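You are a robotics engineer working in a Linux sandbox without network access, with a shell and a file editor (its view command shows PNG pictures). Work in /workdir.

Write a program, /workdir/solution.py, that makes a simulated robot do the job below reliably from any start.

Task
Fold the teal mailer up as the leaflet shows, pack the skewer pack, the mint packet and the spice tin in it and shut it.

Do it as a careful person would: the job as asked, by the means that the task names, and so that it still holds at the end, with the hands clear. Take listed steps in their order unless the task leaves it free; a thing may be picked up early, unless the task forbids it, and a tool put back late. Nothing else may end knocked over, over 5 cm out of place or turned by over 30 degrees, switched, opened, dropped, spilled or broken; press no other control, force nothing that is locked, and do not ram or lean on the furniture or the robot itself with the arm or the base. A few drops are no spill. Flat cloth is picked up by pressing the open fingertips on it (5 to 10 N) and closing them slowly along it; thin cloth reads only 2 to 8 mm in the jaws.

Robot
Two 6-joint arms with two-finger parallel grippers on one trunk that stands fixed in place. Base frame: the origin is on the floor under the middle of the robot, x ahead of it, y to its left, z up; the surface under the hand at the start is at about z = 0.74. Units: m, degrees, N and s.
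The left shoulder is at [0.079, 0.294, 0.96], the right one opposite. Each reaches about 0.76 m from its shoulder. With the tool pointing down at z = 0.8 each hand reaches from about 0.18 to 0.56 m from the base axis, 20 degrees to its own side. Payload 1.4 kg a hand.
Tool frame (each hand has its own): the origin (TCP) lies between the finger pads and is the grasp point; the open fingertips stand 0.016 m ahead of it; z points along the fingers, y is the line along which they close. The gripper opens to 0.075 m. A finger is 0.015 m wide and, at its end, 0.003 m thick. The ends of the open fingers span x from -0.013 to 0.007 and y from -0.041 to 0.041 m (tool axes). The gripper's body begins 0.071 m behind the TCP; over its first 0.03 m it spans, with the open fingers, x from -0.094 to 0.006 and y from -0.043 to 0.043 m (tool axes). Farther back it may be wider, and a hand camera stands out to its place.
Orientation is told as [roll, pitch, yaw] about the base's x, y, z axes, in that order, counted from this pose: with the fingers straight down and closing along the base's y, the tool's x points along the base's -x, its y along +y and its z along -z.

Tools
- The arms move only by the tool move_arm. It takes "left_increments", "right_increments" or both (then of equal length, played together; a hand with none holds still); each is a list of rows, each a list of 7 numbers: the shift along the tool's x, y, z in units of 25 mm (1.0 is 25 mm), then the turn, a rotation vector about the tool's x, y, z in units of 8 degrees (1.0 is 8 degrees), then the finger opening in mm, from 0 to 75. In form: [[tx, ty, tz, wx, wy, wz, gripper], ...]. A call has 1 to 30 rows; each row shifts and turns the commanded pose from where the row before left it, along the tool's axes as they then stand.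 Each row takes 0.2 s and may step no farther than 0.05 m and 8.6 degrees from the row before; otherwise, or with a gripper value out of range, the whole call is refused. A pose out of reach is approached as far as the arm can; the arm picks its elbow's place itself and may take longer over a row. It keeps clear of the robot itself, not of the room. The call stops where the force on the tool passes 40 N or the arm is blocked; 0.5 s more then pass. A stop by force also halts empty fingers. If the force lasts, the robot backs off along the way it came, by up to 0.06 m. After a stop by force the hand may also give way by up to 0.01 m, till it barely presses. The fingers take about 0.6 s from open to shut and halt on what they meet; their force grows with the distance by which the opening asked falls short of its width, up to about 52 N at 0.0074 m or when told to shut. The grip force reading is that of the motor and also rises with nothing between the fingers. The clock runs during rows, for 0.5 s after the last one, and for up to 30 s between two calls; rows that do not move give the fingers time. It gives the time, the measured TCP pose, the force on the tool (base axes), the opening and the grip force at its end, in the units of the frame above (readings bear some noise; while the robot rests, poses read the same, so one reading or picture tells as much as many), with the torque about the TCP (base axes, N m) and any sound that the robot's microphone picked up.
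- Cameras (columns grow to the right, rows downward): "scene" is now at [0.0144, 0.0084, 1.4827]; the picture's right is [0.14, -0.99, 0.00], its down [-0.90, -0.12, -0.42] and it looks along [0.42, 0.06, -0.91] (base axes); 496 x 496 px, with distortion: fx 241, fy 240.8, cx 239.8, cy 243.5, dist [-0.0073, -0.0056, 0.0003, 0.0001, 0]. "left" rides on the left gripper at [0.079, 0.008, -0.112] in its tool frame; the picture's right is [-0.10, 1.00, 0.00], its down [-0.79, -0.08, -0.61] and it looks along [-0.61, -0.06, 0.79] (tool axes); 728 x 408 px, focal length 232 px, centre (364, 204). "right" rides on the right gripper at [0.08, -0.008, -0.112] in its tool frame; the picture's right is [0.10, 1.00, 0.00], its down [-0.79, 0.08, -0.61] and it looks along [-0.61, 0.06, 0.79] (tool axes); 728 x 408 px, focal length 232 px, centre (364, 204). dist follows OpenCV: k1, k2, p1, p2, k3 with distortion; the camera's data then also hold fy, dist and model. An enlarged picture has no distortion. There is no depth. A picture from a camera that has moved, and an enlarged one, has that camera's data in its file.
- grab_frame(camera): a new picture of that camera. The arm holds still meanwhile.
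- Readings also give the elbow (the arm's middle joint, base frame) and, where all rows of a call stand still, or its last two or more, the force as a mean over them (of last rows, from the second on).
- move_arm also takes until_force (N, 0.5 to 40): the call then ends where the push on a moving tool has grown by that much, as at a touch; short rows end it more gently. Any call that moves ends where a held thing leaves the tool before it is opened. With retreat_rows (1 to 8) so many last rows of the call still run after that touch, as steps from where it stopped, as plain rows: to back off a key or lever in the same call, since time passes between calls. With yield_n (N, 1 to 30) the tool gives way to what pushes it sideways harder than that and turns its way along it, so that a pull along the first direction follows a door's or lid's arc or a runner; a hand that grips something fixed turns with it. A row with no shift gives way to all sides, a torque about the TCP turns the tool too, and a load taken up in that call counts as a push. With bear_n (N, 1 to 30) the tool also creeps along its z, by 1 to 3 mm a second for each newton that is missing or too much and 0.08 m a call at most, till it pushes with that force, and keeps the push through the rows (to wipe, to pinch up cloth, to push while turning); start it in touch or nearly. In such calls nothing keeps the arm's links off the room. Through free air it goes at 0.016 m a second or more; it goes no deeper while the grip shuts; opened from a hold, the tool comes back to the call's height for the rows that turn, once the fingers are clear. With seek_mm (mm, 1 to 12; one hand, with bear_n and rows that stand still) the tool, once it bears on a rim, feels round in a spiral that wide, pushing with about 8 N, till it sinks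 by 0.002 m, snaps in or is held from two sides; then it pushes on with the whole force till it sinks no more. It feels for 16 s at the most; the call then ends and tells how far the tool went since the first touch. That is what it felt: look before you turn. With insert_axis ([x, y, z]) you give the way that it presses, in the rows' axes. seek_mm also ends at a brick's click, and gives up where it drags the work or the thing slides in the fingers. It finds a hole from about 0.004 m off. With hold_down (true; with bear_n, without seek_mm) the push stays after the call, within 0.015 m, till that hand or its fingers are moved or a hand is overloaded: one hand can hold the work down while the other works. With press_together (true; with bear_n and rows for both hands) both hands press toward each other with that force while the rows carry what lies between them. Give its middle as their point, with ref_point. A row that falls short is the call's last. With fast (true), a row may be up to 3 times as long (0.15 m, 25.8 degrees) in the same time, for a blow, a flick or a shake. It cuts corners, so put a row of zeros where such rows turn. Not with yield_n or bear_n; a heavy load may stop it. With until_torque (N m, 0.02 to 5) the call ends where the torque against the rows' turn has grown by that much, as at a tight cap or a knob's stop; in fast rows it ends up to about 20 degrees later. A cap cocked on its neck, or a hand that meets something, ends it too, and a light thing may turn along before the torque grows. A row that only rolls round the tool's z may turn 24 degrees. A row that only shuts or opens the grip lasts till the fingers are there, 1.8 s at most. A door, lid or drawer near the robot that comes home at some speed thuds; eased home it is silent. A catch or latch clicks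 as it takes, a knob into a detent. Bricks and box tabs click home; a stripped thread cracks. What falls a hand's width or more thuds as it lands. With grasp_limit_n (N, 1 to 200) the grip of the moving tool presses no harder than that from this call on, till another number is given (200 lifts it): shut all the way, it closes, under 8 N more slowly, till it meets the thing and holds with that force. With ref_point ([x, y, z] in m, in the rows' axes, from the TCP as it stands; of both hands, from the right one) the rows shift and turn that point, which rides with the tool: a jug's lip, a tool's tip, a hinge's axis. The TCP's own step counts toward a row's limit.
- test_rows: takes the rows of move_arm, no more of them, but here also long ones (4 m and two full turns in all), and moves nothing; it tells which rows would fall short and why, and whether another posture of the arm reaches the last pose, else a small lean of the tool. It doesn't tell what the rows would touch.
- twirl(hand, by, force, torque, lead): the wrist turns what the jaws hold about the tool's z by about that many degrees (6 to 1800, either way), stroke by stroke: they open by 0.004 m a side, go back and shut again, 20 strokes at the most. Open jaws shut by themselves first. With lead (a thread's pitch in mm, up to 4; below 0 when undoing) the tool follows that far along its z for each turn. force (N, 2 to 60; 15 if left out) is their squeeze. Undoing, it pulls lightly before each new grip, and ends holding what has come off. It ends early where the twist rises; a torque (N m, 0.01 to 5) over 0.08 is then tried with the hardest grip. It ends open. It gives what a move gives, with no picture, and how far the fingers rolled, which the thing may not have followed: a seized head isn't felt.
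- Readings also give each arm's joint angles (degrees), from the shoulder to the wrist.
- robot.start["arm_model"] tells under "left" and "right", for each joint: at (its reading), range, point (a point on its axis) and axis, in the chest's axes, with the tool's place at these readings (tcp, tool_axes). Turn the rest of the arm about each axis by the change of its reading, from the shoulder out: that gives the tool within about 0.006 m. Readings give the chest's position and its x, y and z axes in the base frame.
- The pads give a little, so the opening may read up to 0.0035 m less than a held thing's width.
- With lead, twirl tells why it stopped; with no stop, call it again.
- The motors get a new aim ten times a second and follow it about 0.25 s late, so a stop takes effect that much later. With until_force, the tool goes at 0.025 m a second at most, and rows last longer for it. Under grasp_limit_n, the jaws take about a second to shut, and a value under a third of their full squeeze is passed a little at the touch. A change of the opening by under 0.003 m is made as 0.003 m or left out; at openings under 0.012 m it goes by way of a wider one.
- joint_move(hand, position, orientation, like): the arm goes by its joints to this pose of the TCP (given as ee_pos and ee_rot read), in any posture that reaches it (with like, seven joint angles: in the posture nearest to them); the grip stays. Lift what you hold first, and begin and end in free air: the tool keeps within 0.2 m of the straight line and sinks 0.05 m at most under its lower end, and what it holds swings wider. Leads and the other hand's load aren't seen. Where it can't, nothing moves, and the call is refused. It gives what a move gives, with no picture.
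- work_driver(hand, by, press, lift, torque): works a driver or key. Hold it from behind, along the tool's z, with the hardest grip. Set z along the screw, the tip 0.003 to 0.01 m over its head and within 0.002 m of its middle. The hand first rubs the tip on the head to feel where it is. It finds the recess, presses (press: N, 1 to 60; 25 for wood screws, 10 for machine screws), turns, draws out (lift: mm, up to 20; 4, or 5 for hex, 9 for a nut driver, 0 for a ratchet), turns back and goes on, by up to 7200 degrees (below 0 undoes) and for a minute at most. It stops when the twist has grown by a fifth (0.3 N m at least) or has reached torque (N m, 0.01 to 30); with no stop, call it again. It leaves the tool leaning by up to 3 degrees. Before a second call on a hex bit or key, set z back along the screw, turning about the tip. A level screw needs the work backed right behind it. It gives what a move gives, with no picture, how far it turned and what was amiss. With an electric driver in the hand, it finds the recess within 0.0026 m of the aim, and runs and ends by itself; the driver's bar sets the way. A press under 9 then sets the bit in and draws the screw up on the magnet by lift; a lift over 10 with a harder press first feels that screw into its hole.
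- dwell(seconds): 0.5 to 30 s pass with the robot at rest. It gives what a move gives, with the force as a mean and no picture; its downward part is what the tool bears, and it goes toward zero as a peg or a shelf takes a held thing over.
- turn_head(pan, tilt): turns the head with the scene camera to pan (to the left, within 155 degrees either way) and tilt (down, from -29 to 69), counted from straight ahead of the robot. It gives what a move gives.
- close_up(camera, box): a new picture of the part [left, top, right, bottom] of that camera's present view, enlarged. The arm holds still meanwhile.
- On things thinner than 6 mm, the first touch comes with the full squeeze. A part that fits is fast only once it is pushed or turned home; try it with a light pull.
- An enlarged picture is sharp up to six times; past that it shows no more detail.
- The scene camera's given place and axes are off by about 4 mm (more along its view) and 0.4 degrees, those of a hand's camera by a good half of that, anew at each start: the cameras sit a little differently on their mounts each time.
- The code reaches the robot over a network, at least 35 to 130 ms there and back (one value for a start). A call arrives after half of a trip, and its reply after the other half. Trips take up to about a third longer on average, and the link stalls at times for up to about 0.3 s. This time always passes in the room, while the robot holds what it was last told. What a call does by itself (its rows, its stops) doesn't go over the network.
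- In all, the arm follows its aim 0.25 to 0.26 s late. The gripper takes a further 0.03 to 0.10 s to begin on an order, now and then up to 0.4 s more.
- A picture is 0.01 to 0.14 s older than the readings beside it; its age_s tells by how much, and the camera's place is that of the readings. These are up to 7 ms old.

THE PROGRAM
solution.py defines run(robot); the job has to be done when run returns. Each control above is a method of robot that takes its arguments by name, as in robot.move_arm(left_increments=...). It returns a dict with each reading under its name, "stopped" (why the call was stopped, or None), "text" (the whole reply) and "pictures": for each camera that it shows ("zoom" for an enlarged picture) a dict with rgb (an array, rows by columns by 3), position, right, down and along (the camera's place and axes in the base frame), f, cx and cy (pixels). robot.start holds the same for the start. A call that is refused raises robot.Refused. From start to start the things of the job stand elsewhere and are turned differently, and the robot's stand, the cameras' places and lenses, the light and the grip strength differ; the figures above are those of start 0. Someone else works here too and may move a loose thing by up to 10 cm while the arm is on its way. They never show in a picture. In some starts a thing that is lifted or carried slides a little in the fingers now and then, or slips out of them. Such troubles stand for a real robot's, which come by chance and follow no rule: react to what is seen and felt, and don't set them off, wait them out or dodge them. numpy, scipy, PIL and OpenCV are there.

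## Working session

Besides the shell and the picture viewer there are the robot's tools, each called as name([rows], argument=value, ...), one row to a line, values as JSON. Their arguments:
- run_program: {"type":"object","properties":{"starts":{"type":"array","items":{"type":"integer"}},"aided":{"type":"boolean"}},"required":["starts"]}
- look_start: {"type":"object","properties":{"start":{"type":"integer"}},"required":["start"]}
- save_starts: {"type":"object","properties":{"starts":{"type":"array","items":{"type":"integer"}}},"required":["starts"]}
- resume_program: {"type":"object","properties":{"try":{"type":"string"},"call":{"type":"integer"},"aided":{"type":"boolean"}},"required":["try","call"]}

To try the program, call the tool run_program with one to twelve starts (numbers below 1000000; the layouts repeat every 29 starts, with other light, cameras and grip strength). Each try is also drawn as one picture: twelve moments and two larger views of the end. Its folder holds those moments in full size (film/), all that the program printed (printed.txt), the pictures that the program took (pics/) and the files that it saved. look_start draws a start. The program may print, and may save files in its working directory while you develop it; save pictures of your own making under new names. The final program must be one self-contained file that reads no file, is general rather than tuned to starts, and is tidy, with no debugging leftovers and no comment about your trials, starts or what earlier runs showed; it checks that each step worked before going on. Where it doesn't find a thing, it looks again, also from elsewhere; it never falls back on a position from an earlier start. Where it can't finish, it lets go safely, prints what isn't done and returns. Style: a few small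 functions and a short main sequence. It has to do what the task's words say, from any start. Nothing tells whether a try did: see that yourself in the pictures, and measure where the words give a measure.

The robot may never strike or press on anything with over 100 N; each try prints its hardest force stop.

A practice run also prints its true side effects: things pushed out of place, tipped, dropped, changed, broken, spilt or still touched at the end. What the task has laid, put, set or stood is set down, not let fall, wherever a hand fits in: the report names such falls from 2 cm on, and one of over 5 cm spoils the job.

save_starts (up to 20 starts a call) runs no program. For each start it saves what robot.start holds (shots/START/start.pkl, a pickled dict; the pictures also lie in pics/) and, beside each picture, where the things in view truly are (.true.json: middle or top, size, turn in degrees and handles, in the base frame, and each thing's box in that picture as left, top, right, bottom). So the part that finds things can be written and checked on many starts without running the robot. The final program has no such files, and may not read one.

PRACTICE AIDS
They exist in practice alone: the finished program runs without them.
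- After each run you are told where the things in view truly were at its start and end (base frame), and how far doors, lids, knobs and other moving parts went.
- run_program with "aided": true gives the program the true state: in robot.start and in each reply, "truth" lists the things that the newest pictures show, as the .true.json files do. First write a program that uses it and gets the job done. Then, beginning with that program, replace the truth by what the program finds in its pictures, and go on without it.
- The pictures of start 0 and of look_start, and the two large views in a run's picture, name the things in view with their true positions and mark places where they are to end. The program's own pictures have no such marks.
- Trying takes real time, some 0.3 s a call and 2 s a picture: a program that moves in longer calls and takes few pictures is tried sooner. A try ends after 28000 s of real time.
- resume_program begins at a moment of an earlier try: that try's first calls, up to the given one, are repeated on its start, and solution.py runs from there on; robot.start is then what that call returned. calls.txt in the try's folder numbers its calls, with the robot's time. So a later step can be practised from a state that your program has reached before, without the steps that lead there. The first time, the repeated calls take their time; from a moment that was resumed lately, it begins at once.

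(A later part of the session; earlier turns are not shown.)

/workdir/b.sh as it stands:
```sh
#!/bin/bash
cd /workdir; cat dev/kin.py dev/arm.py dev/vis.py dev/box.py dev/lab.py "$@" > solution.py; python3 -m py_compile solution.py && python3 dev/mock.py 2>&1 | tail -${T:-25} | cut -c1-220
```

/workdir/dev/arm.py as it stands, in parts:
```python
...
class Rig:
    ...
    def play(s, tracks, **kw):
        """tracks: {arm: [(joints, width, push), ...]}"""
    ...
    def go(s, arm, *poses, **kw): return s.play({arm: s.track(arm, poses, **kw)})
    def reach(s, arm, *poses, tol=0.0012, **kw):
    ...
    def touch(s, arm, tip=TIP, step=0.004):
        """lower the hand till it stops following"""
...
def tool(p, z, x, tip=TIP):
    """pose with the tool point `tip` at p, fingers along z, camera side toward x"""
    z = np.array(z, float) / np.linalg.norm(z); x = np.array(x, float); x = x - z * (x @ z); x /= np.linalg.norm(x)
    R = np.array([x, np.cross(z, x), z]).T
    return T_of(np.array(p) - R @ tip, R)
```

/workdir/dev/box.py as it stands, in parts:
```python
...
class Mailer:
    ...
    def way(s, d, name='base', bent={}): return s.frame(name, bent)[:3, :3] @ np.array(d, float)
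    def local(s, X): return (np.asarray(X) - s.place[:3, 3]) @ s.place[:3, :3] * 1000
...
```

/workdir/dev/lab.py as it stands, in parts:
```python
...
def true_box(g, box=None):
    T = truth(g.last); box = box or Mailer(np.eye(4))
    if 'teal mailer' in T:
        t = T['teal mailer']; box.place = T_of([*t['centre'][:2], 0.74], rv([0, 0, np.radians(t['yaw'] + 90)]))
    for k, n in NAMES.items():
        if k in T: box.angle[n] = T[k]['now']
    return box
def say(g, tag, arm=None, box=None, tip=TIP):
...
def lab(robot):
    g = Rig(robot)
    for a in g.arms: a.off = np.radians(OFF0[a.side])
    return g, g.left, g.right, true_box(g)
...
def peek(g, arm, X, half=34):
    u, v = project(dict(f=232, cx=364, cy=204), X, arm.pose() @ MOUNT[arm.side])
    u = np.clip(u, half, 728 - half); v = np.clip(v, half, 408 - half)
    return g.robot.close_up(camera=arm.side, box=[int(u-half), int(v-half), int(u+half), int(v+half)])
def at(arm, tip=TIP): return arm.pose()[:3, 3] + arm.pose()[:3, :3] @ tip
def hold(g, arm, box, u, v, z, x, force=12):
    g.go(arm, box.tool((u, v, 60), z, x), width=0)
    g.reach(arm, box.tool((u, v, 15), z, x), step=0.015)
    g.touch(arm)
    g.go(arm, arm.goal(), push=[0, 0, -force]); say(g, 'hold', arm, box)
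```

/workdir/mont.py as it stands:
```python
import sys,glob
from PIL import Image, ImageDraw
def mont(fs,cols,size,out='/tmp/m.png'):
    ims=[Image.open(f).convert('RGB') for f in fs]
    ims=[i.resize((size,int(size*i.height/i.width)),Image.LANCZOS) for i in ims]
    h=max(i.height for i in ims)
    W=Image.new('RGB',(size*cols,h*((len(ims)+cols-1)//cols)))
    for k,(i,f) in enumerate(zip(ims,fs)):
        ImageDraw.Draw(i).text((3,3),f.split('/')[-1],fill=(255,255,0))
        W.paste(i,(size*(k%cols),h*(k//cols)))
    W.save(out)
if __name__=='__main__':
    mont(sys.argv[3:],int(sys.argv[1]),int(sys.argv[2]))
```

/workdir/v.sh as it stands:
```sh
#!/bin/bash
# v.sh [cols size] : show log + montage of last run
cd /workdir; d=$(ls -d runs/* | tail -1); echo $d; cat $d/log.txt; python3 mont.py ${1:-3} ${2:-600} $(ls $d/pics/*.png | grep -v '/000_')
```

View /tmp/m.png

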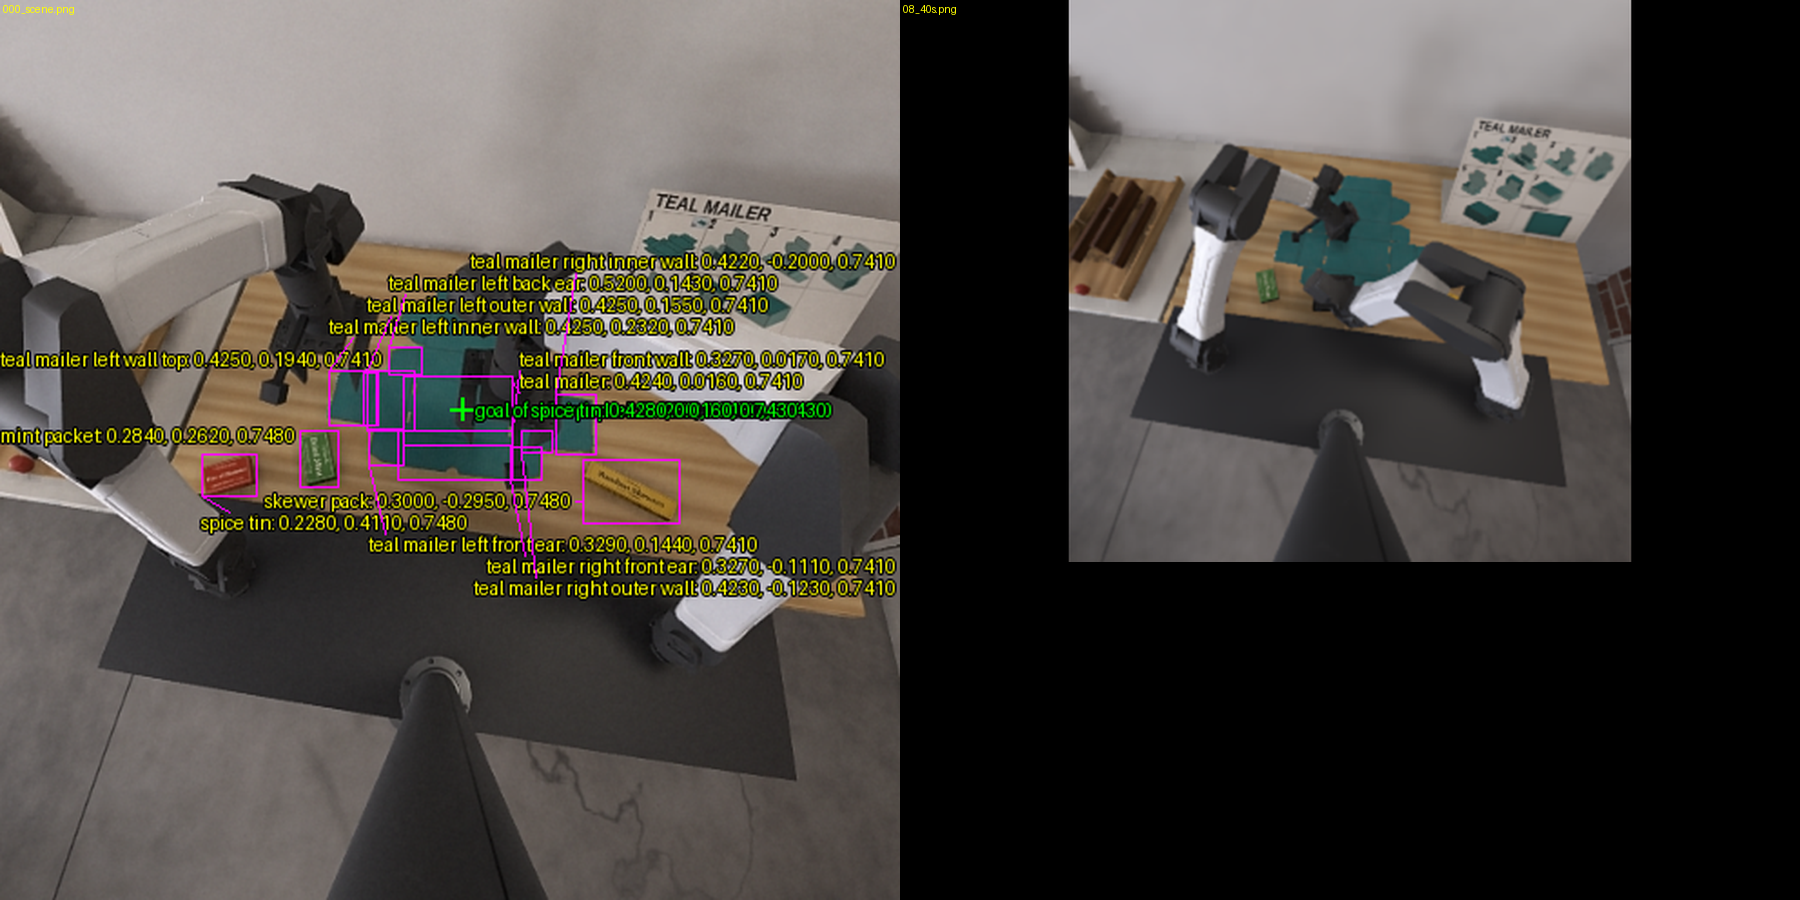

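```bash
cd /workdir; cat > dev/e8.py <<'EOF'
def run(robot):
    g, L, R, box = lab(robot)
    def Z(tilt): t = np.radians(tilt); return [np.sin(t), 0.35, -np.cos(t)]
    X = [0, -1, 0]; W = 45; V = 22
    lo = np.array([0.006, W / 2000, 0.016]); lo[1] *= -np.sign(box.tool((0, 0, 0), Z(15), X)[0, 1])
    g.go(R, box.tool((-140, -100, 120), Z(15), X, lo), width=W)
    hold(g, L, box, 40, V + 15, [0.1, -0.6, -0.8], [-0.4, 1, 0], 16); true_box(g, box)
    def look(tag): say(g, tag, R, box, lo)
    for F, t0 in ((5, 15), (8, 15), (8, 35), (11, 25)):
        P = lambda s, h: box.tool((-131.5 + s, V, h), Z(t0), X, lo)
        g.go(R, P(-12, 25))
        g.reach(R, P(-7, 12))
        g.touch(R, lo); look(f'down {F} {t0}')
        h = box.local(at(R, lo))[2]
        g.go(R, P(0, h), push=box.way([3, 0, -2]), step=0.003)
        g.play({R: [(R.aim, W, box.way([F, 0, -2]))], L: [(L.aim, 0, box.way([-F * 0.6, 0, -16]))]}); look('in'); peek(g, R, at(R, lo), 20)
        for a in (2, 4, 6, 8, 11, 14, 18, 24):
            r = np.radians(a)
            g.go(R, P(70 - 70 * np.cos(r), h + 70 * np.sin(r)), push=box.way([F * np.cos(r), 0, -F * np.sin(r)]), step=0.003); look(f'up {a}')
            true_box(g, box)
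            if a == 6: peek(g, R, at(R, lo), 20)
            if box.angle['front'] < a - 10: break
        else: break
        g.go(R, P(-20, h + 25)); true_box(g, box)
    g.go(R, P(-20, h + 25)); look('off')
EOF
./b.sh dev/e8.py
```

```text
<lambda>:34<259 trunk 6 right body
run:261<64 trunk 8 right body
mock ok 51 s
```

run_program(starts=[0], aided=true)

```text
start 0: the program ran to its end; ended at 84 s after 88 calls; force stops 0; side effects: kit box is still touched; picture: runs/022_start0/film.png
truly, at the start (base frame, m): teal mailer middle [0.424, 0.016, 0.741], turned -90.0 degrees; skewer pack middle [0.3, -0.295, 0.748], turned -112.0 degrees; teal mailer inside top [0.428, 0.016, 0.743], turned -90.0 degrees; mint packet middle [0.284, 0.262, 0.748], turned -157.0 degrees; spice tin middle [0.228, 0.411, 0.748], turned -64.0 degrees; teal mailer left front ear middle [0.329, 0.144, 0.741], turned to -0.0 degrees (shut 90.0, open 0.0); teal mailer front wall middle [0.327, 0.017, 0.741], turned to 0.0 degrees (shut 90.0, open 0.0); teal mailer right front ear middle [0.327, -0.111, 0.741], turned to -0.0 degrees (shut 90.0, open 0.0); teal mailer left wall top middle [0.425, 0.194, 0.741], turned to 0.0 degrees (shut 90.0, open 0.0); teal mailer left inner wall middle [0.425, 0.232, 0.741], turned to 0.0 degrees (shut 90.0, open 0.0); teal mailer left outer wall middle [0.425, 0.155, 0.741], turned to 0.0 degrees (shut 90.0, open 0.0); teal mailer right outer wall middle [0.423, -0.123, 0.741], turned to 0.0 degrees (shut 90.0, open 0.0); teal mailer right wall top middle [0.423, -0.162, 0.741], turned to 0.0 degrees (shut 90.0, open 0.0); teal mailer left back ear middle [0.52, 0.143, 0.741], turned to 0.0 degrees (shut 90.0, open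 0.0); teal mailer right inner wall middle [0.422, -0.2, 0.741], turned to 0.0 degrees (shut 90.0, open 0.0); teal mailer right back ear middle [0.519, -0.112, 0.741], turned to 0.0 degrees (shut 90.0, open 0.0)
truly, at the end (base frame, m): teal mailer middle [0.425, 0.015, 0.741], turned -90.0 degrees; skewer pack middle [0.3, -0.295, 0.748], turned -112.0 degrees; teal mailer inside top [0.429, 0.015, 0.743], turned -90.0 degrees; mint packet middle [0.284, 0.262, 0.748], turned -157.0 degrees; spice tin middle [0.228, 0.411, 0.748], turned -64.0 degrees; teal mailer front wall middle [0.328, 0.014, 0.742], turned to 0.5 degrees (shut 90.0, open 0.0); teal mailer back wall middle [0.522, 0.015, 0.741], turned to 0.0 degrees (shut 90.0, open 0.0); teal mailer left back ear middle [0.52, 0.143, 0.742], turned to 0.0 degrees (shut 90.0, open 0.0); teal mailer left outer wall middle [0.424, 0.154, 0.742], turned to 0.0 degrees (shut 90.0, open 0.0); teal mailer left front ear middle [0.329, 0.142, 0.742], turned to 0.0 degrees (shut 90.0, open 0.0); teal mailer left wall top middle [0.424, 0.193, 0.742], turned to -0.0 degrees (shut 90.0, open 0.0); teal mailer lid middle [0.618, 0.016, 0.742], turned to -0.0 degrees (shut 90.0, open 0.0); teal mailer right front ear middle [0.33, -0.113, 0.742], turned to -0.0 degrees (shut 90.0, open 0.0); teal mailer left lid wing middle [0.617, 0.134, 0.741], turned to 0.0 degrees (shut 90.0, open 0.0); teal mailer left inner wall middle [0.424, 0.231, 0.742], turned to -0.0 degrees (shut 90.0, open 0.0); teal mailer right back ear middle [0.521, -0.112, 0.742], turned to 0.0 degrees (shut 90.0, open 0.0)
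truly, parts that move: teal mailer left front ear turns from 90 (shut) to 0 (open) degrees: -0 at the start, -0 to -0 on the way, 0 at the end; teal mailer front wall turns from 90 (shut) to 0 (open) degrees: 0 at the start, 0 to 7.5 on the way, 0.5 at the end; teal mailer right front ear turns from 90 (shut) to 0 (open) degrees: -0 at the start, -0 to -0 on the way, -0 at the end; teal mailer left wall top turns from 90 (shut) to 0 (open) degrees: 0 at the start, 0 to 0 on the way, -0 at the end; teal mailer left inner wall turns from 90 (shut) to 0 (open) degrees: 0 at the start, 0 to 0 on the way, -0 at the end; teal mailer left outer wall turns from 90 (shut) to 0 (open) degrees: 0 at the start, 0 to 0 on the way, 0 at the end; teal mailer right outer wall turns from 90 (shut) to 0 (open) degrees: 0 at the start, 0 to 0 on the way, 0 at the end; teal mailer right wall top turns from 90 (shut) to 0 (open) degrees: 0 at the start, 0 to 0 on the way, 0 at the end
```

```bash
cd /workdir; ./v.sh 4 400
```

```text
runs/022_start0
touch [14.3 12.  10.4 10.4] aim 3.0
[14] hold: [0.424, 0.016, 0.741] -90.0 t0  | tip [39.6 39.9  8.2] err [-1.1  2.8 -2.3] F [-1.8  2.6 20.9] w 0.0 
touch [11.6  8.9  5.6  4.2  3.5] aim -4.0
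[25] down 5 15: [0.424, 0.016, 0.741] -90.0 t0  | tip [-138.9   22.7    3.5] err [0. 0. 0.] F [ 0.3 -0.6  8.6] w 44.9 
[27] in: [0.424, 0.016, 0.741] -90.0 t0  | tip [-132.1   21.     4.2] err [-0.6 -1.   0.7] F [-9.6 -5.   3.4] w 45.3 
[28] up 2: [0.424, 0.016, 0.741] -90.0 t0  | tip [-130.9   21.5    5.3] err [ 0.5 -0.4 -0.7] F [-6.6 -0.2 -4.2] w 45.3 
[29] up 4: [0.424, 0.016, 0.741] -90.0 t0  | tip [-130.7   21.9    6. ] err [ 0.6 -0.1 -2.4] F [-4.7  1.1 -5.4] w 45.3 
[30] up 6: [0.424, 0.016, 0.741] -90.0 t0  | tip [-130.7   21.9    6. ] err [ 0.4 -0.1 -4.9] F [-5.7  1.7 -4.3] w 45.3 
[31] up 8: [0.424, 0.016, 0.741] -90.0 t0 front=2 | tip [-131.2   21.1    7.5] err [-0.4 -0.9 -5.8] F [-5.   0.5 -6.1] w 45.3 
[32] up 11: [0.424, 0.016, 0.741] -90.0 t0 front=3 | tip [-131.1   21.2    9. ] err [-0.9 -0.7 -7.9] F [-5.8  0.3 -6.3] w 45.3 
[33] up 14: [0.424, 0.016, 0.741] -90.0 t0  | tip [-112.3   20.6   23. ] err [17.1 -1.4  2.5] F [-0.8  0.1 -4. ] w 45.1 
touch [12.7  6.7  4.1  4.1  3.8] aim -4.0
[42] down 8 15: [0.424, 0.016, 0.741] -90.0 t0  | tip [-138.8   21.7    3.8] err [0. 0. 0.] F [-2.3 -1.3  9.4] w 45.1 
[44] in: [0.424, 0.016, 0.741] -90.0 t0  | tip [-130.9   20.9    4.1] err [ 0.6 -1.1  0.3] F [-13.2  -5.9   4.4] w 45.5 
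[45] up 2: [0.424, 0.016, 0.741] -90.0 t0  | tip [-129.7   21.5    5.6] err [ 1.8 -0.4 -0.7] F [-8.6  1.  -4.1] w 45.5 
[46] up 4: [0.424, 0.016, 0.741] -90.0 t0  | tip [-130.3   22.     5.6] err [ 1.1 -0.  -3.1] F [-6.3  1.3 -5.5] w 45.8 
[46] up 6: [0.424, 0.016, 0.741] -90.0 t0 front=1 | tip [-129.8   21.1    5.5] err [ 1.3 -0.9 -5.6] F [-7.7  0.6 -5.6] w 45.8 
[47] up 8: [0.424, 0.016, 0.741] -90.0 t0 front=2 | tip [-129.4   21.8    8. ] err [ 1.4 -0.2 -5.5] F [-8.2  0.4 -6.2] w 45.5 
[48] up 11: [0.424, 0.016, 0.741] -90.0 t0 front=4 | tip [-129.7   21.3    9. ] err [ 0.5 -0.7 -8.1] F [-6.3  2.  -6. ] w 45.5 
[49] up 14: [0.424, 0.016, 0.741] -90.0 t0 front=5 | tip [-129.7   21.2   11.3] err [-0.3 -0.7 -9.4] F [-7.3  0.1 -6.7] w 45.5 
[50] up 18: [0.425, 0.015, 0.742] -90.0 t0 front=8 | tip [-128.5   19.9   13.9] err [ -0.4  -2.1 -11.5] F [-7.6  1.  -7.3] w 45.5 
touch [11.   8.5  6.4  5.9] aim 0.0
[60] down 8 35: [0.425, 0.015, 0.741] -90.0 t0  | tip [-138.    21.5    5.9] err [0. 0. 0.] F [-2.2 -0.9  9.2] w 45.1 
[62] in: [0.425, 0.015, 0.741] -90.0 t0  | tip [-131.4   21.     6.5] err [ 0.1 -1.   0.5] F [-12.1  -4.4   4.5] w 45.3 
[63] up 2: [0.425, 0.015, 0.741] -90.0 t0  | tip [-130.2   22.     7.6] err [ 1.2  0.  -0.7] F [-8.4 -0.5 -5.6] w 45.5 
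[64] up 4: [0.425, 0.015, 0.741] -90.0 t0  | tip [-130.1   22.4    8.3] err [ 1.3  0.4 -2.5] F [-8.5  1.3 -5. ] w 45.5 
[65] up 6: [0.425, 0.015, 0.741] -90.0 t0  | tip [-103.2   20.1   26.3] err [27.9 -1.9 13. ] F [ 0.  -0.4 -3.8] w 45.1 
[66] up 8: [0.425, 0.015, 0.741] -90.0 t0  | tip [-102.6   20.8   27.8] err [28.2 -1.1 12.1] F [-0.2 -0.7 -5.2] w 45.1 
[67] up 11: [0.425, 0.015, 0.741] -90.0 t0  | tip [-102.1   21.7   30.5] err [28.1 -0.3 11.2] F [-0.9 -0.8 -4.9] w 45.1 
touch [11.6  8.3  5.6  5.3] aim 0.0
[75] down 11 25: [0.425, 0.015, 0.741] -90.0 t0  | tip [-138.2   22.9    5.3] err [0. 0. 0.] F [ 0.6 -0.1  6.2] w 45.1 
[77] in: [0.425, 0.015, 0.741] -90.0 t0  | tip [-130.    20.6    5.2] err [ 1.5 -1.4 -0.1] F [-15.   -5.3   3.1] w 45.8 
[78] up 2: [0.425, 0.015, 0.741] -90.0 t0  | tip [-129.4   21.9    6.9] err [ 2.1 -0.  -0.8] F [-11.9  -0.8  -4.5] w 46.0 
[78] up 4: [0.425, 0.015, 0.741] -90.0 t0  | tip [-129.5   21.5    6.8] err [ 1.9 -0.5 -3.4] F [-10.4   1.3  -6.5] w 46.0 
[79] up 6: [0.425, 0.015, 0.741] -90.0 t0 front=1 | tip [-128.8   21.3    8.6] err [ 2.4 -0.6 -4. ] F [-10.6   0.   -6. ] w 45.8 
[80] up 8: [0.425, 0.015, 0.741] -90.0 t0 front=2 | tip [-129.2   21.2    9.5] err [ 1.6 -0.8 -5.5] F [-9.6  0.5 -5.4] w 45.8 
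[81] up 11: [0.425, 0.015, 0.741] -90.0 t0 front=5 | tip [-129.3   20.9   12.3] err [ 0.9 -1.1 -6.4] F [-9.9  2.1 -6.6] w 45.8 
[82] up 14: [0.425, 0.015, 0.741] -90.0 t0  | tip [-89.   16.7  34.8] err [40.4 -5.3 12.6] F [ 0.5 -1.2 -3. ] w 45.1 
[84] off: [0.425, 0.015, 0.741] -90.0 t0  | tip [-148.    19.3   31.3] err [ 3.5 -2.7  1.1] F [ 4.   7.1 -3.2] w 45.1 
```

```bash
cd /workdir; cat > dev/e8.py <<'EOF'
def run(robot):
    g, L, R, box = lab(robot)
    def Z(tilt): t = np.radians(tilt); return [np.sin(t), 0.2, -np.cos(t)]
    X = [0, -1, 0]; W = 45; V = 22
    lo = np.array([0.006, W / 2000, 0.016]); lo[1] *= -np.sign(box.tool((0, 0, 0), Z(15), X)[0, 1])
    g.go(R, box.tool((-140, -100, 120), Z(15), X, lo), width=W)
    hold(g, L, box, 40, V + 15, [0.1, -0.6, -0.8], [-0.4, 1, 0], 16); true_box(g, box)
    def look(tag): say(g, tag, R, box, lo)
    for F, t0 in ((8, 8), (11, 8), (8, 0), (11, 15)):
        P = lambda s, h: box.tool((-131.5 + s, V, h), Z(t0), X, lo)
        g.go(R, P(-12, 25))
        g.reach(R, P(-7, 12))
        g.touch(R, lo); look(f'down {F} {t0}')
        h = box.local(at(R, lo))[2]
        g.go(R, P(0, h), push=box.way([3, 0, -2]), step=0.003)
        g.play({R: [(R.aim, W, box.way([F, 0, -2]))], L: [(L.aim, 0, box.way([-F * 0.6, 0, -16]))]}); look('in')
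        for a in (5, 10, 15, 20, 30):
            r = np.radians(a)
            g.go(R, P(70 - 70 * np.cos(r), h + 70 * np.sin(r)), push=box.way([F if a < 20 else F / 2, 0, 1]), step=0.003); look(f'up {a}')
            true_box(g, box)
            if box.angle['front'] < a - 12: break
        else: break
        g.go(R, P(-20, h + 25)); true_box(g, box)
    else: return
    peek(g, R, at(R, lo), 60)
    g.go(R, P(-25, h + 30)); look('off'); peek(g, R, at(R, lo), 60)
EOF
./b.sh dev/e8.py
```

```text
run:257<64 arms 13 l2-l3
run:258<64 arms 12 l2-l3
<lambda>:34<259 arms 16 l2-l3
run:261<64 arms 9 l2-l3
run:262<64 arms 9 l2-l3
run:265<64 arms 6 l2-l3
mock ok 49 s
```

run_program(starts=[0], aided=true)

```text
start 0: the program ran to its end; ended at 86 s after 76 calls; force stops 0; side effects: kit box is still touched; picture: runs/023_start0/film.png
truly, at the start (base frame, m): teal mailer middle [0.424, 0.016, 0.741], turned -90.0 degrees; skewer pack middle [0.3, -0.295, 0.748], turned -112.0 degrees; teal mailer inside top [0.428, 0.016, 0.743], turned -90.0 degrees; mint packet middle [0.284, 0.262, 0.748], turned -157.0 degrees; spice tin middle [0.228, 0.411, 0.748], turned -64.0 degrees; teal mailer left front ear middle [0.329, 0.144, 0.741], turned to -0.0 degrees (shut 90.0, open 0.0); teal mailer front wall middle [0.327, 0.017, 0.741], turned to 0.0 degrees (shut 90.0, open 0.0); teal mailer right front ear middle [0.327, -0.111, 0.741], turned to -0.0 degrees (shut 90.0, open 0.0); teal mailer left wall top middle [0.425, 0.194, 0.741], turned to 0.0 degrees (shut 90.0, open 0.0); teal mailer left inner wall middle [0.425, 0.232, 0.741], turned to 0.0 degrees (shut 90.0, open 0.0); teal mailer left outer wall middle [0.425, 0.155, 0.741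], turned to 0.0 degrees (shut 90.0, open 0.0); teal mailer right outer wall middle [0.423, -0.123, 0.741], turned to 0.0 degrees (shut 90.0, open 0.0); teal mailer right wall top middle [0.423, -0.162, 0.741], turned to 0.0 degrees (shut 90.0, open 0.0); teal mailer left back ear middle [0.52, 0.143, 0.741], turned to 0.0 degrees (shut 90.0, open 0.0); teal mailer right inner wall middle [0.422, -0.2, 0.741], turned to 0.0 degrees (shut 90.0, open 0.0); teal mailer right back ear middle [0.519, -0.112, 0.741], turned to 0.0 degrees (shut 90.0, open 0.0)
truly, at the end (base frame, m): teal mailer middle [0.455, 0.013, 0.741], turned -88.0 degrees; skewer pack middle [0.3, -0.295, 0.748], turned -112.0 degrees; teal mailer inside top [0.459, 0.013, 0.743], turned -88.0 degrees; mint packet middle [0.284, 0.262, 0.748], turned -157.0 degrees; spice tin middle [0.228, 0.411, 0.748], turned -64.0 degrees; teal mailer front wall middle [0.359, 0.009, 0.742], turned to 0.4 degrees (shut 90.0, open 0.0); teal mailer left outer wall middle [0.451, 0.151, 0.742], turned to 0.0 degrees (shut 90.0, open 0.0); teal mailer back wall middle [0.553, 0.016, 0.741], turned to -0.0 degrees (shut 90.0, open 0.0); teal mailer left back ear middle [0.547, 0.143, 0.742], turned to 0.1 degrees (shut 90.0, open 0.0); teal mailer left front ear middle [0.356, 0.137, 0.742], turned to 0.0 degrees (shut 90.0, open 0.0); teal mailer left wall top middle [0.45, 0.19, 0.742], turned to -0.0 degrees (shut 90.0, open 0.0); teal mailer left inner wall middle [0.448, 0.229, 0.742], turned to -0.0 degrees (shut 90.0, open 0.0); teal mailer right front ear middle [0.364, -0.118, 0.742], turned to -0.0 degrees (shut 90.0, open 0.0); teal mailer lid middle [0.648, 0.019, 0.742], turned to 0.0 degrees (shut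 90.0, open 0.0); teal mailer left lid wing middle [0.644, 0.137, 0.742], turned to 0.1 degrees (shut 90.0, open 0.0); teal mailer right outer wall middle [0.46, -0.126, 0.742], turned to 0.0 degrees (shut 90.0, open 0.0)
truly, parts that move: teal mailer left front ear turns from 90 (shut) to 0 (open) degrees: -0 at the start, -0 to -0 on the way, 0 at the end; teal mailer front wall turns from 90 (shut) to 0 (open) degrees: 0 at the start, 0 to 5.7 on the way, 0.4 at the end; teal mailer right front ear turns from 90 (shut) to 0 (open) degrees: -0 at the start, -0 to -0 on the way, -0 at the end; teal mailer left wall top turns from 90 (shut) to 0 (open) degrees: 0 at the start, 0 to 0 on the way, -0 at the end; teal mailer left inner wall turns from 90 (shut) to 0 (open) degrees: 0 at the start, 0 to 0 on the way, -0 at the end; teal mailer left outer wall turns from 90 (shut) to 0 (open) degrees: 0 at the start, 0 to 0.1 on the way, 0 at the end; teal mailer right outer wall turns from 90 (shut) to 0 (open) degrees: 0 at the start, 0 to 0 on the way, 0 at the end; teal mailer right wall top turns from 90 (shut) to 0 (open) degrees: 0 at the start, 0 to 0 on the way, 0 at the end
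```

```bash
cd /workdir; ./v.sh 4 400
```

```text
runs/023_start0
touch [16.4 12.6 10.3 10.9] aim 3.0
[16] hold: [0.424, 0.015, 0.741] -90.0 t0  | tip [42.3 37.1  8. ] err [-1.1  2.6 -2.9] F [-3.3  2.  20.6] w 0.0 
touch [11.4  9.1  4.7  3.7  3. ] aim -4.0
[27] down 8 8: [0.424, 0.015, 0.741] -90.0 t0  | tip [-139.2   20.1    3. ] err [0. 0. 0.] F [-2.5 -1.2  8.8] w 45.1 
[29] in: [0.424, 0.015, 0.741] -90.0 t0  | tip [-129.9   20.     4. ] err [ 1.6 -2.   1. ] F [-11.3  -4.8   4. ] w 45.5 
[30] up 5: [0.424, 0.015, 0.741] -90.0 t0 front=1 | tip [-129.    20.     6.1] err [ 2.3 -2.  -3. ] F [-9.9 -1.1 -3.7] w 45.8 
[32] up 10: [0.424, 0.015, 0.741] -90.0 t0 front=3 | tip [-128.9   20.     9.2] err [ 1.5 -1.9 -6. ] F [-7.7 -0.3 -5.8] w 45.8 
[33] up 15: [0.424, 0.015, 0.741] -90.0 t0 front=3 | tip [-128.5   20.6    9.5] err [  0.6  -1.4 -11.6] F [-7.9  1.1 -6.6] w 45.8 
[34] up 20: [0.424, 0.015, 0.741] -90.0 t0 front=6 | tip [-129.6   20.2   13.2] err [ -2.3  -1.8 -13.8] F [-5.   0.3 -6.2] w 45.3 
touch [12.8  9.1  5.4  3.7  3.7] aim -4.0
[44] down 11 8: [0.424, 0.015, 0.741] -90.0 t0  | tip [-138.5   21.8    3.7] err [0. 0. 0.] F [-1.   0.7  8.1] w 45.1 
STOP  ['row 2 (row 2: the arm would meet the other arm; short by 0.007 m and 2.0 degrees)', 'row 2 (row 2: the arm would meet the other arm; short by 0.02 m and 4.0 degrees)']
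[47] in: [0.424, 0.015, 0.741] -90.0 t0  | tip [-129.7   22.3    4.2] err [0. 0. 0.] F [-13.6  -6.9   3.3] w 45.5 
STOP  ['row 1 (row 1: the arm would meet the other arm; short by 0.044 m and 8.0 degrees)']
[48] up 5: [0.424, 0.015, 0.741] -90.0 t0  | tip [-129.5   22.1    4.2] err [0. 0. 0.] F [-12.2  -5.1   1.2] w 45.8 
STOP  ['row 1 (row 1: the arm would meet the other arm; short by 0.046 m and 8.0 degrees)']
[48] up 10: [0.424, 0.015, 0.741] -90.0 t0  | tip [-129.7   22.3    4.2] err [0. 0. 0.] F [-12.4  -5.8   2.4] w 45.8 
STOP  ['row 1 (row 1: the arm would meet the other arm; short by 0.047 m and 8.0 degrees)']
[49] up 15: [0.424, 0.015, 0.741] -90.0 t0  | tip [-129.7   22.3    4.2] err [0. 0. 0.] F [-12.3  -4.7   2.8] w 45.8 
STOP  ['row 2 (row 2: the arm would meet the other arm; short by 0.004 m and 3.0 degrees)']
STOP  ['row 1 (row 1: the arm would meet the other arm; short by 0.023 m and 6.0 degrees)']
[61] down 8 0: [0.424, 0.015, 0.741] -90.0 t0  | tip [-105.3   21.2    7.3] err [-2.  -1.5  2.5] F [0.1 0.4 3.3] w 45.1 
STOP  ['row 1 (row 1: the arm would meet the other arm; short by 0.016 m and 2.0 degrees)']
STOP  ['row 1 (row 1: the arm would meet the other arm; short by 0.025 m and 4.0 degrees)', 'row 1 (row 1: the arm would meet the other arm; short by 0.009 m and 2.0 degrees)']
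[63] in: [0.424, 0.015, 0.741] -90.0 t0  | tip [-104.1   21.     6.7] err [0. 0. 0.] F [-1.7 -0.1  3.5] w 45.1 
STOP  ['row 1 (row 1: the arm would meet the other arm; short by 0.025 m and 4.0 degrees)']
[64] up 5: [0.424, 0.015, 0.741] -90.0 t0  | tip [-104.1   21.     6.7] err [0. 0. 0.] F [-1.5  1.8  4.1] w 45.1 
STOP  ['row 1 (row 1: the arm would meet the other arm; short by 0.029 m and 5.0 degrees)']
[64] up 10: [0.424, 0.015, 0.741] -90.0 t0  | tip [-104.1   21.     6.7] err [0. 0. 0.] F [-1.1  0.6  3.5] w 45.1 
STOP  ['row 1 (row 1: the arm would meet the other arm; short by 0.037 m and 6.0 degrees)']
[65] up 15: [0.424, 0.015, 0.741] -90.0 t0  | tip [-104.1   21.     6.7] err [0. 0. 0.] F [-1.7  0.9  4.6] w 45.1 
touch [11.4  7.1  4.6  4.   4. ] aim -4.0
[77] down 11 15: [0.424, 0.015, 0.741] -90.0 t0  | tip [-138.4   23.6    4. ] err [0. 0. 0.] F [-1.5 -2.7 10.5] w 44.9 
STOP stopped in row 3 (left hand): the arm was blocked (hand on something o ['row 2 (row 2: the arm would meet the other arm; short by 0.017 m and 3.0 degrees)']
[79] in: [0.424, 0.015, 0.741] -90.0 t0  | tip [-132.3   22.3    5.2] err [0. 0. 0.] F [-0.1 -0.9  0.6] w 45.1 
[81] up 5: [0.452, 0.012, 0.745] -88.0 t4 front=4 back=4 | tip [-102.7   15.    23.7] err [28.5 -6.9 13.6] F [-3.   2.5 -4.1] w 45.3 
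[83] up 10: [0.456, 0.012, 0.741] -88.0 t0  | tip [-64.8  29.9  50.4] err [65.6  7.9 34.3] F [-4.4 -4.9 -0.3] w 45.1 
[84] up 15: [0.456, 0.013, 0.741] -88.0 t0  | tip [-61.9  33.3  60. ] err [67.3 11.3 37.9] F [-1.7  0.3 -5.3] w 45.1 Traceback (most recent call last):
  File "/workdir/mont.py", line 13, in <module>
    mont(sys.argv[3:],int(sys.argv[1]),int(sys.argv[2]))
    ~~~~^^^^^^^^^^^^^^^^^^^^^^^^^^^^^^^^^^^^^^^^^^^^^^^^
  File "/workdir/mont.py", line 6, in mont
    h=max(i.height for i in ims)
ValueError: max() iterable argument is empty
```

```bash
cd /workdir; cat > dev/e8.py <<'EOF'
def run(robot):
    g, L, R, box = lab(robot)
    def Z(tilt): t = np.radians(tilt); return [np.sin(t), 0.45, -np.cos(t)]
    X = [0, -1, 0]; W = 45; V = -22
    lo = np.array([0.006, W / 2000, 0.016]); lo[1] *= -np.sign(box.tool((0, 0, 0), Z(15), X)[0, 1])
    g.go(R, box.tool((-140, -100, 120), Z(15), X, lo), width=W)
    hold(g, L, box, 40, V + 10, [0.1, -0.75, -0.65], [-0.4, 1, 0], 16); true_box(g, box)
    def look(tag): say(g, tag, R, box, lo)
    for F, t0 in ((8, 8), (11, 8), (8, 2)):
        P = lambda s, h, t=t0: box.tool((-131.5 + s, V, h), Z(t), X, lo)
        g.go(R, P(-12, 25))
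        g.reach(R, P(-7, 12))
        g.touch(R, lo); look(f'down {F} {t0}')
        h = box.local(at(R, lo))[2]
        g.go(R, P(0, h), push=box.way([3, 0, -2]), step=0.003)
        g.play({R: [(R.aim, W, box.way([F, 0, -2]))], L: [(L.aim, 0, box.way([-F * 0.6, 0, -16]))]}); look('in')
        for a in (8, 16, 24, 32, 40, 50):
            r = np.radians(a)
            g.go(R, P(70 - 70 * np.cos(r), h + 70 * np.sin(r)), push=box.way([F if a < 35 else F / 2, 0, 1]), step=0.003); look(f'up {a}')
            true_box(g, box)
            if box.angle['front'] < 1 and a > 10: break
        else: break
        g.go(R, P(-20, h + 25)); true_box(g, box)
    else: return
    peek(g, R, at(R, lo), 60)
    g.go(R, P(-25, h + 50)); look('off'); peek(g, R, at(R, lo), 60)
EOF
./b.sh dev/e8.py
```

```text
<lambda>:34<245 table 2 left cam
hold:246<253 table 2 left cam
run:257<64 table 2 left cam
run:258<64 table 2 left cam
<lambda>:34<259 table 2 left cam
run:261<64 table 2 left cam
run:262<64 table 2 left cam
run:265<64 table 2 left cam
run:269<64 table 2 left cam
mock ok 36 s
```

```bash
cd /workdir; sed -i 's/\[0.1, -0.75, -0.65\]/[0.1, -0.66, -0.75]/' dev/e8.py; ./b.sh dev/e8.py
```

```text
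mock ok 36 s
```

run_program(starts=[0], aided=true)

```text
start 0: the program ran to its end; ended at 57 s after 49 calls; force stops 0; side effects: kit box is still touched; picture: runs/024_start0/film.png
truly, at the start (base frame, m): teal mailer middle [0.424, 0.016, 0.741], turned -90.0 degrees; skewer pack middle [0.3, -0.295, 0.748], turned -112.0 degrees; teal mailer inside top [0.428, 0.016, 0.743], turned -90.0 degrees; mint packet middle [0.284, 0.262, 0.748], turned -157.0 degrees; spice tin middle [0.228, 0.411, 0.748], turned -64.0 degrees; teal mailer left front ear middle [0.329, 0.144, 0.741], turned to -0.0 degrees (shut 90.0, open 0.0); teal mailer front wall middle [0.327, 0.017, 0.741], turned to 0.0 degrees (shut 90.0, open 0.0); teal mailer right front ear middle [0.327, -0.111, 0.741], turned to -0.0 degrees (shut 90.0, open 0.0); teal mailer left wall top middle [0.425, 0.194, 0.741], turned to 0.0 degrees (shut 90.0, open 0.0); teal mailer left inner wall middle [0.425, 0.232, 0.741], turned to 0.0 degrees (shut 90.0, open 0.0); teal mailer left outer wall middle [0.425, 0.155, 0.741], turned to 0.0 degrees (shut 90.0, open 0.0); teal mailer right outer wall middle [0.423, -0.123, 0.741], turned to 0.0 degrees (shut 90.0, open 0.0); teal mailer right wall top middle [0.423, -0.162, 0.741], turned to 0.0 degrees (shut 90.0, open 0.0); teal mailer left back ear middle [0.52, 0.143, 0.741], turned to 0.0 degrees (shut 90.0, open 0.0); teal mailer right inner wall middle [0.422, -0.2, 0.741], turned to 0.0 degrees (shut 90.0, open 0.0); teal mailer right back ear middle [0.519, -0.112, 0.741], turned to 0.0 degrees (shut 90.0, open 0.0)
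truly, at the end (base frame, m): teal mailer middle [0.424, 0.016, 0.741], turned -90.0 degrees; skewer pack middle [0.3, -0.295, 0.748], turned -112.0 degrees; teal mailer inside top [0.428, 0.015, 0.743], turned -90.0 degrees; mint packet middle [0.284, 0.262, 0.748], turned -157.0 degrees; spice tin middle [0.228, 0.411, 0.748], turned -64.0 degrees; teal mailer back wall middle [0.521, 0.015, 0.741], turned to 0.0 degrees (shut 90.0, open 0.0); teal mailer front wall middle [0.327, 0.016, 0.741], turned to -0.0 degrees (shut 90.0, open 0.0); teal mailer right front ear middle [0.327, -0.111, 0.742], turned to 0.0 degrees (shut 90.0, open 0.0); teal mailer right back ear middle [0.519, -0.113, 0.742], turned to 0.0 degrees (shut 90.0, open 0.0); teal mailer left back ear middle [0.52, 0.143, 0.742], turned to 0.0 degrees (shut 90.0, open 0.0); teal mailer right outer wall middle [0.423, -0.123, 0.741], turned to 0.0 degrees (shut 90.0, open 0.0); teal mailer left outer wall middle [0.425, 0.155, 0.742], turned to 0.0 degrees (shut 90.0, open 0.0); teal mailer lid middle [0.616, 0.014, 0.742], turned to -0.0 degrees (shut 90.0, open 0.0); teal mailer left front ear middle [0.329, 0.144, 0.742], turned to 0.0 degrees (shut 90.0, open 0.0); teal mailer right wall top middle [0.423, -0.162, 0.742], turned to -0.0 degrees (shut 90.0, open 0.0); teal mailer left wall top middle [0.425, 0.193, 0.742], turned to -0.0 degrees (shut 90.0, open 0.0)
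truly, parts that move: teal mailer left front ear turns from 90 (shut) to 0 (open) degrees: -0 at the start, -0 to -0 on the way, 0 at the end; teal mailer front wall turns from 90 (shut) to 0 (open) degrees: 0 at the start, 0 to 4.2 on the way, -0 at the end; teal mailer right front ear turns from 90 (shut) to 0 (open) degrees: -0 at the start, -0 to -0 on the way, 0 at the end; teal mailer left wall top turns from 90 (shut) to 0 (open) degrees: 0 at the start, 0 to 0 on the way, -0 at the end; teal mailer left inner wall turns from 90 (shut) to 0 (open) degrees: 0 at the start, 0 to 0 on the way, 0 at the end; teal mailer left outer wall turns from 90 (shut) to 0 (open) degrees: 0 at the start, 0 to 0 on the way, 0 at the end; teal mailer right outer wall turns from 90 (shut) to 0 (open) degrees: 0 at the start, 0 to 0 on the way, 0 at the end; teal mailer right wall top turns from 90 (shut) to 0 (open) degrees: 0 at the start, 0 to 0 on the way, -0 at the end
```

```bash
cd /workdir; ./v.sh 4 400
```

```text
runs/024_start0
touch [14.2 11.6 11.6] aim 7.0
[13] hold: [0.424, 0.016, 0.741] -90.0 t0  | tip [42.  -9.1  9.1] err [-0.6  2.9 -2.6] F [-2.4  3.1 21.7] w 0.0 
touch [12.3  8.2  4.8  2.3  2.3] aim -4.0
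[21] down 8 8: [0.424, 0.016, 0.741] -90.0 t0  | tip [-136.9  -21.4    2.3] err [0. 0. 0.] F [-0.8 -0.7  9.4] w 45.1 
[23] in: [0.424, 0.016, 0.741] -90.0 t0  | tip [-131.7  -21.8    2.8] err [-0.2  0.2  0.5] F [-14.   -5.    4.1] w 45.8 
[24] up 8: [0.424, 0.016, 0.741] -90.0 t0 front=4 | tip [-131.   -21.9    8.5] err [-0.1  0.1 -3.6] F [-8.8  0.7 -7. ] w 45.8 
[26] up 16: [0.424, 0.016, 0.741] -90.0 t0  | tip [-81.3 -10.7  41.7] err [47.5 11.3 20.1] F [ 1.1  0.4 -3.2] w 45.1 
touch [11.5  7.8  3.6  2.   2.1] aim -4.0
[36] down 11 8: [0.424, 0.016, 0.741] -90.0 t0  | tip [-139.4  -21.1    2.1] err [0. 0. 0.] F [-0.9 -1.6  9.9] w 45.1 
[38] in: [0.424, 0.016, 0.741] -90.0 t0  | tip [-131.1  -22.8    2.4] err [ 0.4 -0.8  0.3] F [-14.7  -4.8   3.4] w 45.8 
STOP  ['row 1 (row 1: the arm would meet the other arm; short by 0.031 m and 4.0 degrees)']
[39] up 8: [0.424, 0.016, 0.741] -90.0 t0  | tip [-131.1  -22.8    2.4] err [0. 0. 0.] F [-14.2  -3.9   2.7] w 46.0 
STOP  ['row 1 (row 1: the arm would meet the other arm; short by 0.031 m and 6.0 degrees)']
[40] up 16: [0.424, 0.016, 0.741] -90.0 t0  | tip [-131.1  -22.8    2.4] err [0. 0. 0.] F [-14.4  -3.    2.7] w 46.0 
STOP  ['row 1 (row 1: the arm would meet the other arm; short by 0.017 m and 2.0 degrees)']
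[52] down 8 2: [0.424, 0.016, 0.741] -90.0 t0  | tip [-76.   -6.9   8.8] err [-0.2  0.9 -4.6] F [-0.3  0.4  3.6] w 45.1 
STOP  ['row 2 (row 2: the arm would meet the other arm; short by 0.004 m and 0.0 degrees)']
STOP  ['row 1 (row 1: the arm would meet the other arm; short by 0.025 m and 5.0 degrees)']
[54] in: [0.424, 0.016, 0.741] -90.0 t0  | tip [-73.1  -9.1   9. ] err [0. 0. 0.] F [-1.5  0.  -2.4] w 45.1 
STOP  ['row 1 (row 1: the arm would meet the other arm; short by 0.033 m and 6.0 degrees)']
[55] up 8: [0.424, 0.016, 0.741] -90.0 t0  | tip [-72.9  -9.3   9. ] err [0. 0. 0.] F [-0.2  0.5 -2.6] w 45.1 
STOP  ['row 1 (row 1: the arm would meet the other arm; short by 0.037 m and 6.0 degrees)']
[56] up 16: [0.424, 0.016, 0.741] -90.0 t0  | tip [-72.9  -9.3   9. ] err [0. 0. 0.] F [-0.4 -0.5 -1.8] w 45.1 Traceback (most recent call last):
  File "/workdir/mont.py", line 13, in <module>
    mont(sys.argv[3:],int(sys.argv[1]),int(sys.argv[2]))
    ~~~~^^^^^^^^^^^^^^^^^^^^^^^^^^^^^^^^^^^^^^^^^^^^^^^^
  File "/workdir/mont.py", line 6, in mont
    h=max(i.height for i in ims)
ValueError: max() iterable argument is empty
```

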